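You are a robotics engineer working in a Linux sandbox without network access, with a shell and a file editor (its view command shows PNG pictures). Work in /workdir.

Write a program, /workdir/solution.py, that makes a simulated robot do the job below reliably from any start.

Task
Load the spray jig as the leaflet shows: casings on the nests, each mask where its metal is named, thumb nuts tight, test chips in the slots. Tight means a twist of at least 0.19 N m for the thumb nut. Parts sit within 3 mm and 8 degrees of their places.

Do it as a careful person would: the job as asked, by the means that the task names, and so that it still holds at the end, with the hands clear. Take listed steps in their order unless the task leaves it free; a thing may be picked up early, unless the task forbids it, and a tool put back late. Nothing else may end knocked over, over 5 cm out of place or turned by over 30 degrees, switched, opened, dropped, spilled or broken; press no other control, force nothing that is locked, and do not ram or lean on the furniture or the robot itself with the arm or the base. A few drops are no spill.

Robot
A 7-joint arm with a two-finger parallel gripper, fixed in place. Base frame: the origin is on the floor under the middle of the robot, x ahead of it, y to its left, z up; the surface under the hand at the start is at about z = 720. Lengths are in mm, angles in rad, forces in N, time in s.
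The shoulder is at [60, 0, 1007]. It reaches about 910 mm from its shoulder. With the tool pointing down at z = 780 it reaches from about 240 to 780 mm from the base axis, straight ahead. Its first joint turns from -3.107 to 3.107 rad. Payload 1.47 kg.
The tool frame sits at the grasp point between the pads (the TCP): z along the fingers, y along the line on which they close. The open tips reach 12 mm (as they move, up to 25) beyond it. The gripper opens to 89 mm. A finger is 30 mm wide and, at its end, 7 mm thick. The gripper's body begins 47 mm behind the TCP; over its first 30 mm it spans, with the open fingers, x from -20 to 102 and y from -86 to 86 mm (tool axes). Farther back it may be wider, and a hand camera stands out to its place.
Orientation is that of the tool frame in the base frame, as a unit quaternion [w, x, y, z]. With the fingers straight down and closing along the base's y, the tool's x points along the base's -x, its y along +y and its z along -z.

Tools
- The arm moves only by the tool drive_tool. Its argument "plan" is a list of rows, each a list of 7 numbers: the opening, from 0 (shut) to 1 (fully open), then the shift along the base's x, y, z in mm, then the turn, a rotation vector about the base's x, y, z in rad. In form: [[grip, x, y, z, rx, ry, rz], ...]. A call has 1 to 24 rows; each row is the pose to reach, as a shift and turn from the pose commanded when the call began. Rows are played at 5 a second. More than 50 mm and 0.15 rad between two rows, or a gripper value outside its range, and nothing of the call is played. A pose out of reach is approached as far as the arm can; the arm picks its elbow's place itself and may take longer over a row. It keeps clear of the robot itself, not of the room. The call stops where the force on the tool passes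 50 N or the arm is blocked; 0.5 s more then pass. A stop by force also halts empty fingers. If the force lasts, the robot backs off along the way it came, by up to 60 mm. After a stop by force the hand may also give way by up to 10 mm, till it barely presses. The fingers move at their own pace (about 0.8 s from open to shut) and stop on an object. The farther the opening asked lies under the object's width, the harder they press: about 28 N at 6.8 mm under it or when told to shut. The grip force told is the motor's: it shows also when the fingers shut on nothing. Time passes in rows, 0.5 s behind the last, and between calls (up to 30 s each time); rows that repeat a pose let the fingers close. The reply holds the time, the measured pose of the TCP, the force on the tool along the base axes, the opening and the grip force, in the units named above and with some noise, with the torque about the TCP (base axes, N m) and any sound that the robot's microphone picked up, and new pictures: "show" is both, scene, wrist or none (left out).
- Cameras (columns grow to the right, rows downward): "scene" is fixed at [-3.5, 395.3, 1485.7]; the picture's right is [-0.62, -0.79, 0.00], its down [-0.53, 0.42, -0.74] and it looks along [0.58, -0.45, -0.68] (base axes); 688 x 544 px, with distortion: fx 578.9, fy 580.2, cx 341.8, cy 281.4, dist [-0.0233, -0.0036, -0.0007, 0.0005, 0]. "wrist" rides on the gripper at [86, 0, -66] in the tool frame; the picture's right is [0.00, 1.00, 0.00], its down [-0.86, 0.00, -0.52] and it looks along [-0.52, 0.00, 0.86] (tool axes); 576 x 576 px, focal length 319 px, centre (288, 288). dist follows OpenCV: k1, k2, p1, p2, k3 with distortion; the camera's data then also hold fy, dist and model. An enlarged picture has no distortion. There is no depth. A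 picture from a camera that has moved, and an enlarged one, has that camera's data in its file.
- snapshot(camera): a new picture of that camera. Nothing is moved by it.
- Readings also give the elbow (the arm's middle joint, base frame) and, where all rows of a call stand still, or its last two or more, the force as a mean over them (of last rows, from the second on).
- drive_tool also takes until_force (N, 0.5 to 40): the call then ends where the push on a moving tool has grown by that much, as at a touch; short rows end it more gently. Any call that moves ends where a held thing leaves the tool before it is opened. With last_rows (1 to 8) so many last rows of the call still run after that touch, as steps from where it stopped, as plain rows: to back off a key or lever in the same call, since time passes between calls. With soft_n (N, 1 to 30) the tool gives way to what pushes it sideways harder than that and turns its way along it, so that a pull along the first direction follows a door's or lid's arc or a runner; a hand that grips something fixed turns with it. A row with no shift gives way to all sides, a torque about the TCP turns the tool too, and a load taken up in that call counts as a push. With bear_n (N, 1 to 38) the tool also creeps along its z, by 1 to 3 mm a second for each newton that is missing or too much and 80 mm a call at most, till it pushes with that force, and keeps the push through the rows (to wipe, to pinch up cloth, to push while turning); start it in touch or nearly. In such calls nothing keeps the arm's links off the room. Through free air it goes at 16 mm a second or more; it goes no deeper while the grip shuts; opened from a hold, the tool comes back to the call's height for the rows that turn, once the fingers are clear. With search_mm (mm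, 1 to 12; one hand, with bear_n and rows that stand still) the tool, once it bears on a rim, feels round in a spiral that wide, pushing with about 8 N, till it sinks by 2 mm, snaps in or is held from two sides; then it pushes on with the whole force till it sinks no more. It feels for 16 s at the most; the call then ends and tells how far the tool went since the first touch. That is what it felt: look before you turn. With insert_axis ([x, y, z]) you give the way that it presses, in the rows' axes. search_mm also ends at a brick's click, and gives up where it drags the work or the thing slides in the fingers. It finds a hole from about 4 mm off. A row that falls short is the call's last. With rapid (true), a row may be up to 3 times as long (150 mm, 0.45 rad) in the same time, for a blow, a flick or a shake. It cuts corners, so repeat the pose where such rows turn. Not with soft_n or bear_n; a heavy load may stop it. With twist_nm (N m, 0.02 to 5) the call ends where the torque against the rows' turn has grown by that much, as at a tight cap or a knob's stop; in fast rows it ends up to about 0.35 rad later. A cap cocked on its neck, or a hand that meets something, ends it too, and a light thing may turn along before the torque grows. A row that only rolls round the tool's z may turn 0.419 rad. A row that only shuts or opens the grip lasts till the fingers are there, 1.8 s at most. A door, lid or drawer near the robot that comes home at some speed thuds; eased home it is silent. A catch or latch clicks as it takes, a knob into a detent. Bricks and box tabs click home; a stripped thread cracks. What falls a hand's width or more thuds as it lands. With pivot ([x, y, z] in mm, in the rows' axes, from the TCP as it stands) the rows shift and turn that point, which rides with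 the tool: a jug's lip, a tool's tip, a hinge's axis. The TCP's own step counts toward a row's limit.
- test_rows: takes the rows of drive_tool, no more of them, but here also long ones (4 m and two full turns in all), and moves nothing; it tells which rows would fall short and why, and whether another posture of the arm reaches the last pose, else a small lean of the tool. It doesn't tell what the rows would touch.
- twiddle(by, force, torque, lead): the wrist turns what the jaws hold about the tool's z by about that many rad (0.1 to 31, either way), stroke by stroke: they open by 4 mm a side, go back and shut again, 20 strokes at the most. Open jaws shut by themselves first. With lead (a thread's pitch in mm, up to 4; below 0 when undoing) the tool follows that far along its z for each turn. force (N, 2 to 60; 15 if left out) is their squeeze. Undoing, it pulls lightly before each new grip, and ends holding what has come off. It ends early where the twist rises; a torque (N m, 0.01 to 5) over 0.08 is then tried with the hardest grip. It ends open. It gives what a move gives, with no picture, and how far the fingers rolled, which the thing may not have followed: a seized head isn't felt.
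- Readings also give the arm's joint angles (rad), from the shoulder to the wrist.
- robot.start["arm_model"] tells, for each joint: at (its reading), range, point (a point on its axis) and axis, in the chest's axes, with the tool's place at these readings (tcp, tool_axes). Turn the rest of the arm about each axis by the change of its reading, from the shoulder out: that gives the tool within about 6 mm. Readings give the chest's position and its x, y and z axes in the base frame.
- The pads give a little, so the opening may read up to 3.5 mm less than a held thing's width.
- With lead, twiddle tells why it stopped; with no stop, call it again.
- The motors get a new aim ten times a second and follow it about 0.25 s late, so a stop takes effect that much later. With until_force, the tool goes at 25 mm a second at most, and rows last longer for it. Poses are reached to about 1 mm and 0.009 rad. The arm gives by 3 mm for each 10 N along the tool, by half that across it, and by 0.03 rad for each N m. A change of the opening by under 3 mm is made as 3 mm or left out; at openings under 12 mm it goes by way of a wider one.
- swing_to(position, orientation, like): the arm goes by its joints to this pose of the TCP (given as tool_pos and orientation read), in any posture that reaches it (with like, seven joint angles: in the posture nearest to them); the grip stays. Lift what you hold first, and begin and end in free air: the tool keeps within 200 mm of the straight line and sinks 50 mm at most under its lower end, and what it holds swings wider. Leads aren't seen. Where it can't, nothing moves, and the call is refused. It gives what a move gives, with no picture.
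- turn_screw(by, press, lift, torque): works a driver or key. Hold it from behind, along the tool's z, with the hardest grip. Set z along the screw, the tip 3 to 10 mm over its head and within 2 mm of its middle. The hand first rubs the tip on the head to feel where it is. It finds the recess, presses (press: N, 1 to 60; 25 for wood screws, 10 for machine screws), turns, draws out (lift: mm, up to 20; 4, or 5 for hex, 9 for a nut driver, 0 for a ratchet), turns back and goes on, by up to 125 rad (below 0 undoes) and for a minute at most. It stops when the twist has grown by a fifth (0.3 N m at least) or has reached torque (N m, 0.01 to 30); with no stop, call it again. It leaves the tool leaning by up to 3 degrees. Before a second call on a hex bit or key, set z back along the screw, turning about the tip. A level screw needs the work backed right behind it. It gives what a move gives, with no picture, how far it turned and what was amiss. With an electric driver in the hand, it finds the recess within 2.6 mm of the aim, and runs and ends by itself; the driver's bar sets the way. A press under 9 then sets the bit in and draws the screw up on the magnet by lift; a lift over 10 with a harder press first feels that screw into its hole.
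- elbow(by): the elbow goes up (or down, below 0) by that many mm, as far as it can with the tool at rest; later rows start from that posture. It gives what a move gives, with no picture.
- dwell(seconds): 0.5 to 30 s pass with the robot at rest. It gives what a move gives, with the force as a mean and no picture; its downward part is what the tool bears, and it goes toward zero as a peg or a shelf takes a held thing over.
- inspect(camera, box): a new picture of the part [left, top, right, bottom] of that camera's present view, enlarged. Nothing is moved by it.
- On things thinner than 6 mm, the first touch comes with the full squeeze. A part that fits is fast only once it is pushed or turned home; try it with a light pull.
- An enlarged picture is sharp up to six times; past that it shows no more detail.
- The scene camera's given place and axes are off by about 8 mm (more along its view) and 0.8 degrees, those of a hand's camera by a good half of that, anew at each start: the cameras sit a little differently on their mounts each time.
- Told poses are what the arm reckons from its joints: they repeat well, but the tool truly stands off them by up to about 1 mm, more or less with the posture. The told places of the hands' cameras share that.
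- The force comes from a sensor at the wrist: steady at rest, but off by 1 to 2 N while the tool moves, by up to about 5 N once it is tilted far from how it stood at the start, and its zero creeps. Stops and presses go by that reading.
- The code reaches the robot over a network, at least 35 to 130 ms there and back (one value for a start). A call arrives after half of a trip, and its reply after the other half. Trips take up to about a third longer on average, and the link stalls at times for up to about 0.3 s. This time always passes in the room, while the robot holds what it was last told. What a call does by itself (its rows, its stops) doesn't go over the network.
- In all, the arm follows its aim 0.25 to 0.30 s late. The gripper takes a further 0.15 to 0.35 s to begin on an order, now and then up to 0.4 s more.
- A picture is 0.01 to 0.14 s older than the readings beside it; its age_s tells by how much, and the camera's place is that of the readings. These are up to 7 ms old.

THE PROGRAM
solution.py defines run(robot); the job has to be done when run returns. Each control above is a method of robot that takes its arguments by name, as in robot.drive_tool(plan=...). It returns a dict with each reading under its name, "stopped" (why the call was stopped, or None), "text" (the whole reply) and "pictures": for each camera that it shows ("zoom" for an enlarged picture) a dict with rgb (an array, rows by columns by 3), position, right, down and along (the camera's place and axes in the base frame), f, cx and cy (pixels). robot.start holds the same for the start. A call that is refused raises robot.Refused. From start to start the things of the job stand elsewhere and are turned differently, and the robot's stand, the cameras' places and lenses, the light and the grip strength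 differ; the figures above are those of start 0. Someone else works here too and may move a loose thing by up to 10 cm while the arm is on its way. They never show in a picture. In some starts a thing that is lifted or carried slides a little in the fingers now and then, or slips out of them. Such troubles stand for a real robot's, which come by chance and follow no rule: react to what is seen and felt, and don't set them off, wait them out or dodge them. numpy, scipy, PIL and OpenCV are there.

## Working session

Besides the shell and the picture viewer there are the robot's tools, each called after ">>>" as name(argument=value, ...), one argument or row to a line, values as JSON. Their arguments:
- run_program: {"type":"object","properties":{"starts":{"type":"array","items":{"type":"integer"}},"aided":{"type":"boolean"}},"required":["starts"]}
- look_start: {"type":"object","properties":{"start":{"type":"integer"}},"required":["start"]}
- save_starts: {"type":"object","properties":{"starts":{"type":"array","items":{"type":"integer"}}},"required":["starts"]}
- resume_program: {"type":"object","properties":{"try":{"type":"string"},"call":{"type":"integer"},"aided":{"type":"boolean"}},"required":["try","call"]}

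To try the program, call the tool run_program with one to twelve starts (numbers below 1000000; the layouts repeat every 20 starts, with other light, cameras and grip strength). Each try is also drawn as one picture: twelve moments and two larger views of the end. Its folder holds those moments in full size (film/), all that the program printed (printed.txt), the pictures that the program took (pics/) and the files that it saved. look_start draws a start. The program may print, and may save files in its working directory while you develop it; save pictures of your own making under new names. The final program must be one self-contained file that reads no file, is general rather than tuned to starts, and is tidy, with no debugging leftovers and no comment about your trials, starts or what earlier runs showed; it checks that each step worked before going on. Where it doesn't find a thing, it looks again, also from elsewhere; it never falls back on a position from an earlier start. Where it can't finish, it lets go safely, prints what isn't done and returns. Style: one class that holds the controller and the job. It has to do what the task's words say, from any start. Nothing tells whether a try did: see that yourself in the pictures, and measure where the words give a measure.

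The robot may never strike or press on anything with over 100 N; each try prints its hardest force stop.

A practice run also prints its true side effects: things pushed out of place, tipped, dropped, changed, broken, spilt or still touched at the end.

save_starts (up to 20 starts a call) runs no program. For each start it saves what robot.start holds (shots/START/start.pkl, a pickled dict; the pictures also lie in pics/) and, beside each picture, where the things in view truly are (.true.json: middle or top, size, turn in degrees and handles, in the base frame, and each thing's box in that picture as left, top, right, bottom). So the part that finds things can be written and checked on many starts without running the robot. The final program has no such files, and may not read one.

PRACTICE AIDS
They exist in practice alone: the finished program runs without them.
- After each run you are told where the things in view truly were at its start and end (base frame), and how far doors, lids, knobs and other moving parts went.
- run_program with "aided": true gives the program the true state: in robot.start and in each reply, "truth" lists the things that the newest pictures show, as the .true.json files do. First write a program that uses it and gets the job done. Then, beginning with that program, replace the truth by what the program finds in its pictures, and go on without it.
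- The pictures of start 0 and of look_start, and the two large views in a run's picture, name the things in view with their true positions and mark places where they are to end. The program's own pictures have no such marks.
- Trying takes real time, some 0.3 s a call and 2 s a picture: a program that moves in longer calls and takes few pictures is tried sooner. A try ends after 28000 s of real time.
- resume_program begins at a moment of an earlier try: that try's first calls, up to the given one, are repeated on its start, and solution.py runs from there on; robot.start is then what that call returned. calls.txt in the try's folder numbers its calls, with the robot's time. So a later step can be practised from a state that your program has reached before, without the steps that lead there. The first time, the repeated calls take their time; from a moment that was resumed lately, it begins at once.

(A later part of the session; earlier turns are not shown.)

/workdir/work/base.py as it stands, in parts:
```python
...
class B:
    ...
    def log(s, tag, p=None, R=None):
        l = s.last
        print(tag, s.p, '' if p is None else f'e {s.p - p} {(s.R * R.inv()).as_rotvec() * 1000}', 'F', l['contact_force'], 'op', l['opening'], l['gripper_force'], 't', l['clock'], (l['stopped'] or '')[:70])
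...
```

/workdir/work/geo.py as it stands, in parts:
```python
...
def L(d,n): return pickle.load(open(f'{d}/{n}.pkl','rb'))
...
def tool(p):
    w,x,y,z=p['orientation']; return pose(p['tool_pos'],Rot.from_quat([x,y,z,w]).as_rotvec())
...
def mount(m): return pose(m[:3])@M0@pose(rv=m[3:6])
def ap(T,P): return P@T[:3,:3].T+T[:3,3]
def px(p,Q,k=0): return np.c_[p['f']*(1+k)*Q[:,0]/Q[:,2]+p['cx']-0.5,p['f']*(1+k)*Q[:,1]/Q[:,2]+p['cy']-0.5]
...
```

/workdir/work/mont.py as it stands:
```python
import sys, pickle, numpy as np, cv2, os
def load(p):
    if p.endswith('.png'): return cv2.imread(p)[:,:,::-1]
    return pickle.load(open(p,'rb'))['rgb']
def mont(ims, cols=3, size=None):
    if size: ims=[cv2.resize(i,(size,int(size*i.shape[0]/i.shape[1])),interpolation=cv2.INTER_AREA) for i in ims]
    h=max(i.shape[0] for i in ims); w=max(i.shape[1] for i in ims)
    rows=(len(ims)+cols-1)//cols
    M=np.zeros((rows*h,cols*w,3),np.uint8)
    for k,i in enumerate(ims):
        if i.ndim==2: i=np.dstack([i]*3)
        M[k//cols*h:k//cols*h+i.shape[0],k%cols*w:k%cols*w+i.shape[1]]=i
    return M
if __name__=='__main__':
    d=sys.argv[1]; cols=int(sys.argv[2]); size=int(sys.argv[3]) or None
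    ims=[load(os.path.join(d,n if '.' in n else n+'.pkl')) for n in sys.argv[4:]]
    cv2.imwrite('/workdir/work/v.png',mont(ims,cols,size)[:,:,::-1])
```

View /workdir/work/v.png

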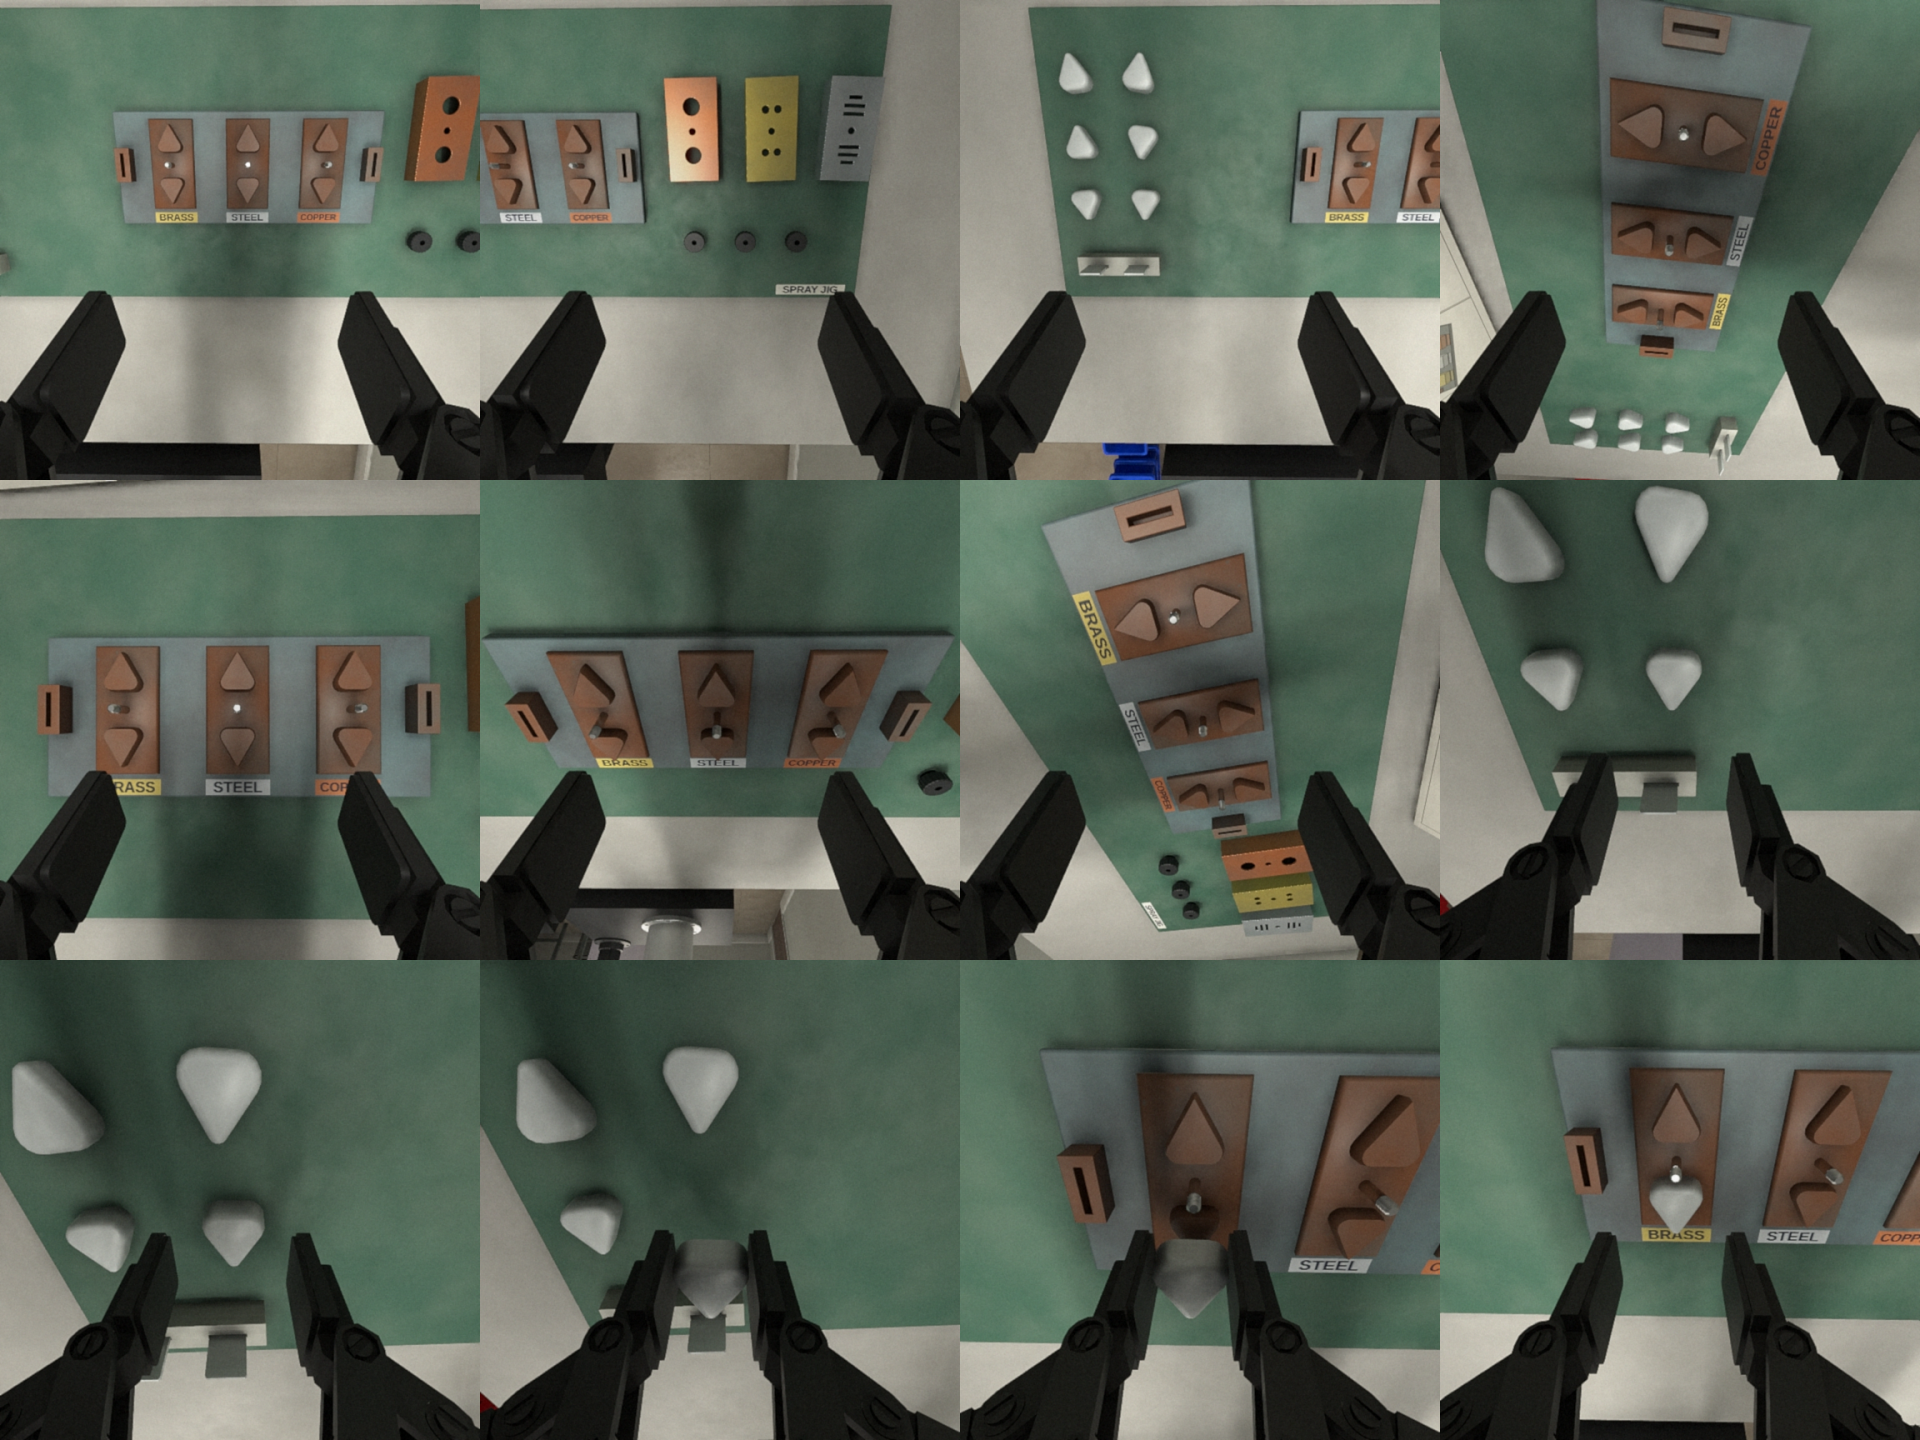

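View /workdir/start0/pics/000_scene.png

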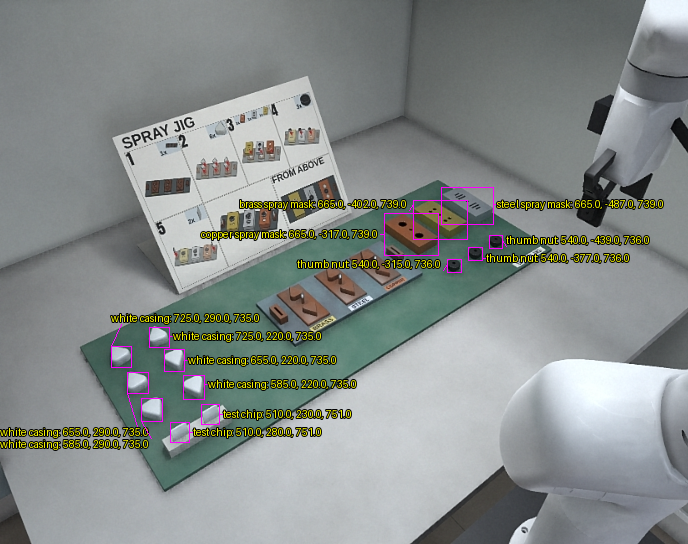

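```bash
cd /workdir && ls shots/1 shots/1/pics && python3 - <<'E'
import json,glob,pickle,numpy as np,sys
sys.path.insert(0,'work')
from mont import *
ims=[]
for s in range(20):
    st=pickle.load(open(f'shots/{s}/start.pkl','rb'))
    t=json.load(open(glob.glob(f'shots/{s}/pics/*scene*.true.json')[0]))
    t=t['things'] if isinstance(t,dict) else t
    print(s,st['tool_pos'],st['orientation'],st['chest position'],np.round(st['pictures']['scene']['position']),[(x['name'][:5],x['centre'][:2],x['yaw']) for x in t if 'mask' in x['name']][:1],len(t))
    ims.append(st['pictures']['scene']['rgb'])
cv2.imwrite('work/v.png',mont(ims,5,380)[:,:,::-1])
print(st['pictures']['scene'].keys(), st.keys())
E
```

```text
shots/1:
pics
start.pkl

shots/1/pics:
000_scene.json
000_scene.png
000_scene.true.json
000_wrist.json
000_wrist.png
000_wrist.true.json
0 [271.5, -268.3, 1054.1] [0.0, 0.0, 1.0, -0.001] [-0.2, 0.0, 1007.1] [  -4.  395. 1486.] [('brass', [665.0, -402.0], -88.0)] 14
1 [431.0, -169.3, 1010.8] [0.0, 0.0, 1.0, 0.0] [0.2, 0.0, 1006.9] [  -9.  604. 1815.] [('brass', [665.0, -402.0], -88.0)] 16
2 [436.1, -296.5, 1069.9] [-0.001, -0.001, 1.0, 0.0] [-0.0, 0.1, 1006.8] [ 163.  607. 1888.] [('brass', [665.0, -402.0], -88.0)] 16
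3 [460.1, 53.2, 1063.1] [0.0, 0.001, 1.0, -0.001] [0.0, 0.0, 1007.0] [  73.  570. 1889.] [('brass', [665.0, -402.0], -88.0)] 15
4 [454.8, -86.3, 1020.6] [-0.001, 0.0, 1.0, 0.0] [0.0, 0.1, 1007.0] [ 317.  553. 1530.] [('brass', [665.0, -402.0], -88.0)] 16
5 [499.0, -190.0, 989.3] [0.0, 0.0, 1.0, 0.0] [-0.1, -0.0, 1007.1] [ 165.  490. 1508.] [('brass', [665.0, -402.0], -88.0)] 16
6 [396.1, -252.2, 1057.9] [-0.001, 0.001, 1.0, 0.002] [0.1, 0.0, 1007.0] [ 153.  530. 1439.] [('brass', [665.0, -402.0], -88.0)] 16
7 [361.6, 149.8, 993.0] [0.0, 0.0, 1.0, 0.001] [-0.1, -0.1, 1007.0] [ 357. -400. 1752.] [('brass', [665.0, -402.0], -88.0)] 16
8 [462.2, -24.9, 975.9] [-0.001, -0.001, 1.0, 0.0] [-0.1, -0.0, 1007.1] [ 254.  -56. 1795.] [('brass', [665.0, -402.0], -88.0)] 16
9 [424.0, 324.4, 1032.4] [0.0, -0.001, 1.0, 0.0] [-0.0, -0.0, 1007.0] [ 324. -122. 1811.] [('brass', [665.0, -402.0], -88.0)] 14
10 [425.8, -196.5, 1072.9] [0.0, 0.002, 1.0, 0.001] [0.1, 0.1, 1006.9] [ 120.  548. 1422.] [('brass', [665.0, -402.0], -88.0)] 16
11 [445.9, 124.4, 979.7] [0.0, 0.0, 1.0, 0.0] [-0.1, -0.1, 1007.0] [  10.  887. 1525.] [('brass', [665.0, -402.0], -88.0)] 16
12 [406.9, 345.7, 1055.3] [-0.001, 0.001, 1.0, 0.0] [0.0, 0.1, 1007.0] [ 286.  -84. 1798.] [('brass', [665.0, -402.0], -88.0)] 14
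13 [321.6, 274.3, 973.1] [0.0, 0.0, 1.0, 0.0] [-0.2, -0.1, 1006.8] [ 308.  568. 1504.] [('brass', [665.0, -402.0], -88.0)] 14
14 [442.1, 174.8, 976.2] [0.0, 0.0, 1.0, 0.0] [0.1, -0.1, 1007.0] [ 313. -393. 1767.] [('brass', [665.0, -402.0], -88.0)] 16
15 [428.4, 181.8, 1072.0] [0.0, 0.001, 1.0, 0.0] [-0.1, 0.1, 1007.1] [  32. -566. 1547.] [('brass', [665.0, -402.0], -88.0)] 14
16 [282.4, -289.1, 973.6] [0.0, -0.001, 1.0, -0.001] [0.0, -0.0, 1007.0] [  52.  523. 1402.] [('brass', [665.0, -402.0], -88.0)] 14
17 [443.7, -132.2, 989.8] [0.0, -0.001, 1.0, 0.0] [-0.0, -0.0, 1007.0] [ 271.  -69. 1793.] [('brass', [665.0, -402.0], -88.0)] 16
18 [406.8, -346.0, 1048.1] [0.001, 0.003, 1.0, 0.0] [0.1, 0.0, 1007.0] [ 162.  512. 1494.] [('brass', [665.0, -402.0], -88.0)] 14
19 [452.4, 97.2, 1018.4] [0.0, 0.001, 1.0, 0.0] [-0.0, 0.1, 1006.9] [ 112.   46. 2087.] [('brass', [665.0, -402.0], -88.0)] 16
dict_keys(['position', 'right', 'down', 'along', 'f', 'cx', 'cy', 'fy', 'dist', 'model', 'age_s', 'rgb']) dict_keys(['stopped', 'text', 'clock', 'tool_pos', 'orientation', 'contact_force', 'ft_torque', 'opening', 'gripper_force', 'joint angles', 'elbow', 'chest position', 'chest axes', 'pictures', 'arm_model'])
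```

View /workdir/work/v.png

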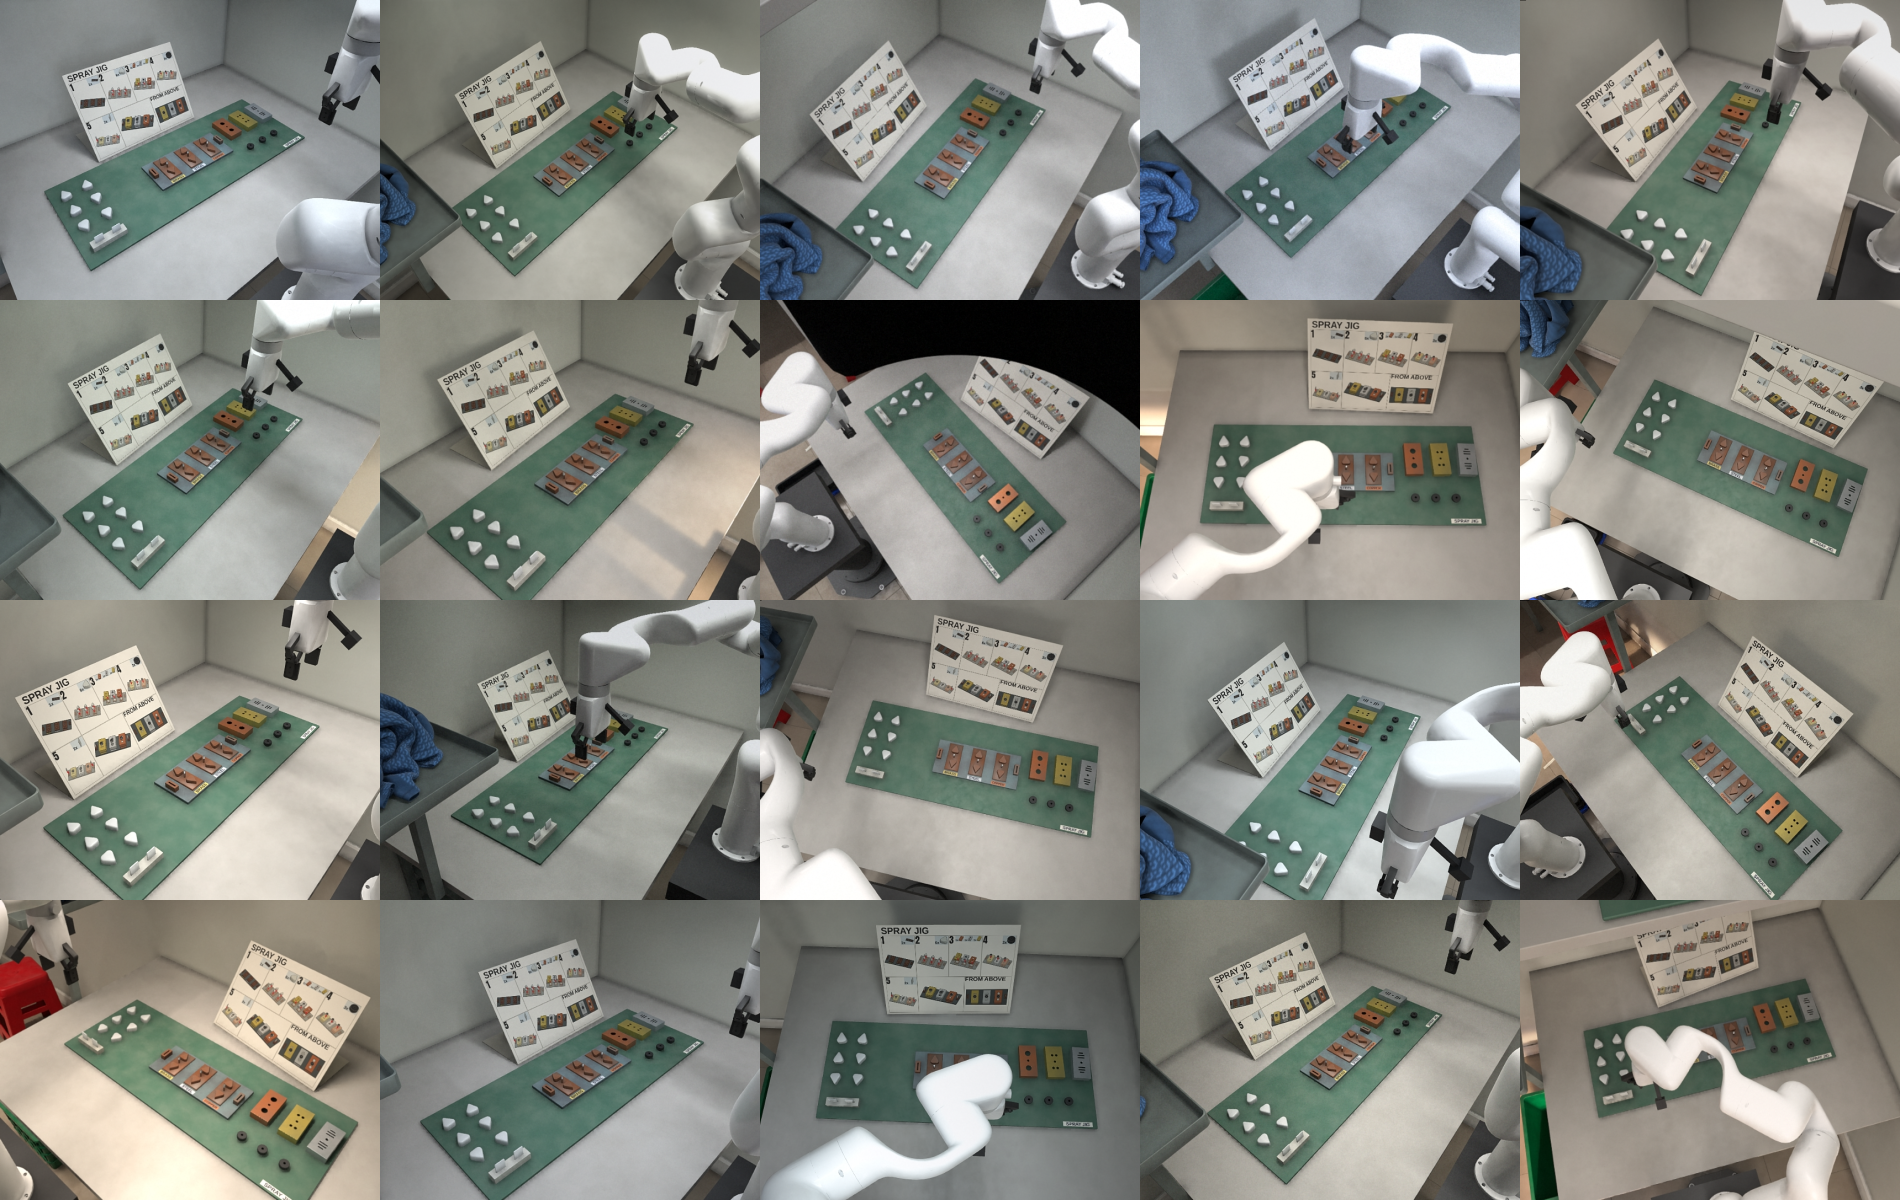

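```bash
cd /workdir && cat > work/col.py <<'E'
from geo import *
import glob
m=[-0.6,-0.2,5,0,0,0]
S={}
for d in sorted(glob.glob('runs/008_start*')):
    for n in ('ov0','ov1','ov2'):
        p=L(d,n); C=np.linalg.inv(tool(p)@mount(m)); im=cv2.blur(p['rgb'].astype('f4'),(3,3))
        g=(im[...,1]>1.1*im[...,0])&(im[...,1]>1.08*im[...,2]); mat=np.median(im[g],0)
        S.setdefault('MAT',[]).append(np.r_[mat[1],mat[0]/mat[1],mat[2]/mat[1]])
        pts=dict(casing=[(x,y,743) for x in(585,655,725) for y in(220,290)],nut=[(547,y,744) for y in(-315,-377,-439)],copper=[(665,-335,750),(705,-317,750)],brass=[(665,-420,750),(705,-402,750)],steel=[(665,-470,750),(710,-487,750)],holder=[(510,255,746)],chip=[(510,230,760),(510,280,760)],base=[(630,-62,738),(600,-148,738),(670,20,738)],plate=[(630,-3,741),(630,-122,741),(660,-210,741)],nest=[(658,-20,752),(602,-105,752)],table=[(400,y,720) for y in (-400,-300,-150,0,150,250)],mat=[(x,y,728) for x in(480,530,740,770) for y in(-270,-100,0,100,150)])
        for k,P in pts.items():
            for u,v in px(p,ap(C,np.array(P,float))):
                if 5<u<570 and 5<v<570 and (v<345 or 160<u<400):
                    c=im[int(v+.5),int(u+.5)]/mat; S.setdefault(k,[]).append([c[1],np.log(c[0]/c[1]),np.log(c[2]/c[1])])
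for k,v in S.items(): print(k,len(v),*np.percentile(v,[0,10,50,90,100],axis=0).T.round(2))
E
python3 work/col.py; cat runs/008_start12/log.txt | cut -c1-170 | head -40; python3 - <<'E'
import sys; sys.path.insert(0,'/workdir/work')
from mont import *
ims=[load('/workdir/runs/'+n+'.pkl') for n in ['008_start4/lostc1','008_start12/lostc5','008_start1/m0hov','008_start1/n0hov','008_start1/p0near','008_start1/p0hov','008_start1/end','008_start1/n0held']]
cv2.imwrite('/workdir/work/v.png',mont(ims,4,480)[:,:,::-1])
E
```

```text
MAT 24 [ 83.11  89.02 110.83 120.69 128.67] [0.72 0.73 0.76 0.81 0.83] [0.83 0.83 0.86 0.92 0.92]
nut 40 [0.07 0.2  0.46 0.7  0.91] [0.03 0.2  0.25 0.27 0.33] [0.02 0.11 0.14 0.16 0.27]
copper 32 [0.69 0.71 1.03 1.43 1.69] [0.11 0.61 0.69 0.77 0.78] [-0.27 -0.25 -0.18 -0.13 -0.01]
base 48 [0.93 1.03 1.13 1.33 1.56] [0.13 0.15 0.18 0.22 0.26] [0.14 0.15 0.15 0.17 0.18]
plate 48 [0.63 0.66 0.81 1.21 1.41] [0.29 0.42 0.55 0.62 0.66] [-0.12 -0.09 -0.03  0.05  0.13]
nest 40 [0.56 0.78 0.92 1.01 1.11] [0.45 0.49 0.55 0.6  0.71] [-0.11 -0.07 -0.03  0.03  0.04]
table 48 [1.14 1.2  1.44 1.67 1.95] [0.24 0.25 0.29 0.3  0.33] [0.08 0.09 0.1  0.11 0.12]
mat 341 [0.27 0.93 1.06 1.22 1.44] [-0.07 -0.04  0.01  0.05  0.28] [-0.04 -0.01  0.    0.02  0.06]
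brass 16 [0.95 1.01 1.08 1.25 1.43] [0.34 0.34 0.35 0.38 0.39] [-0.53 -0.51 -0.46 -0.43 -0.4 ]
steel 16 [0.83 0.86 0.97 1.18 1.39] [0.2  0.2  0.22 0.25 0.25] [0.11 0.12 0.13 0.15 0.15]
casing 48 [1.02 1.51 1.64 1.87 1.94] [0.15 0.23 0.25 0.27 0.28] [0.08 0.12 0.13 0.14 0.14]
holder 8 [1.34 1.42 1.53 1.73 1.82] [0.26 0.26 0.27 0.28 0.29] [0.08 0.08 0.09 0.1  0.1 ]
chip 16 [0.71 0.76 1.   1.74 1.81] [0.06 0.09 0.18 0.25 0.27] [0.02 0.03 0.08 0.13 0.13]
c0held [-9. -1. 18.] yaw 87.0 tilt 2 F 24.3 op 32.0 t=30.9
c0hov [-9. -0. 18.] yaw 90.0 tilt 2 F 25.1 op 32.0 t=33.6
c0 down [0.55 0.87 1.9 ]
c0 done ([602.0, -20.0, 750.0], 91.0, 0)
c1held [10. -0. 19.] yaw -89.0 tilt 1 F 25.1 op 31.6 t=47.7
c1hov [10.  0. 19.] yaw -90.0 tilt 1 F 24.6 op 31.6 t=51.5
c1 down [-0.1   0.02  0.9 ]
c1 done ([658.0, -20.0, 750.0], -90.0, 0)
c2held [-8. -0. 16.] yaw 96.0 tilt 3 F 25.5 op 32.0 t=65.1
c2hov [-10.   0.  17.] yaw 90.0 tilt 2 F 25.3 op 32.0 t=68.5
c2 down [-0.24  0.02 11.1 ]
c2 done ([602.0, -105.0, 750.0], 90.0, 0)
c3held [10.  0. 19.] yaw -103.0 tilt 1 F 24.9 op 31.6 t=82.0
c3hov [10.  0. 19.] yaw -90.0 tilt 1 F 24.6 op 31.6 t=86.7
c3 down [0.24 0.05 0.9 ]
c3 done ([658.0, -105.0, 750.0], -90.0, 0)
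c4held [-10.   0.  18.] yaw 85.0 tilt 1 F 25.5 op 31.6 t=101.4
c4hov [-10.  -0.  19.] yaw 90.0 tilt 1 F 25.3 op 31.6 t=106.5
c4 down [-0.01 -0.26  1.2 ]
c4 done ([602.0, -190.0, 750.0], 89.0, 0)
c5held [11.  0. 22.] yaw -84.0 tilt 1 F 24.9 op 31.6 t=120.6
c5hov LOST ([602.0, -190.0, 750.0], 89.0, 0) at [ 645.  -190.2  800.7] t=124.2 op=21.6
   after: [('white casing', [683.0, 58.0, 739.0], 115.0, 146), ('white casing', [602.0, -190.0, 750.0], 89.0, 0)]
m0held [-1.  0. 17.] yaw -89.0 tilt 0 F 28.0 op 54.0 t=134.0
m0hov [-1. -0. 16.] yaw -90.0 tilt 0 F 27.6 op 54.0 t=137.7
m0 down [ 0.08 -0.3  -0.5 ]
m0 done ([630.0, -190.0, 749.0], -90.0, 0)
m1held [ 1. -0. 18.] yaw -88.0 tilt 0 F 28.3 op 54.0 t=152.4
m1hov [ 0. -1. 17.] yaw -90.0 tilt 0 F 27.9 op 54.0 t=155.7
m1 down [ 0.6  -0.02 -0.7 ]
m1 done ([630.0, -20.0, 749.0], -90.0, 0)
m2held [ 2.  0. 21.] yaw -92.0 tilt 0 F 27.3 op 54.0 t=172.2
m2hov [ 0.  0. 21.] yaw -90.0 tilt 0 F 27.7 op 54.0 t=177.2
m2 down [-0.26 -0.23  0.4 ]
m2 done ([629.0, -105.0, 749.0], -90.0, 0)
n0held [ 0. -0. 20.] yaw -90.0 tilt 1 F 27.6 op 26.0 t=191.8
n0hov [ 0. -0. 20.] yaw -90.0 tilt 1 F 27.9 op 26.0 t=194.3
n0 down [-0.2  0.1 -0.9]
n0 done ([630.0, -190.0, 773.0], -17.0, 0)
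n1held [-0.  0. 26.] yaw -90.0 tilt 1 F 24.2 op 26.0 t=229.2
```

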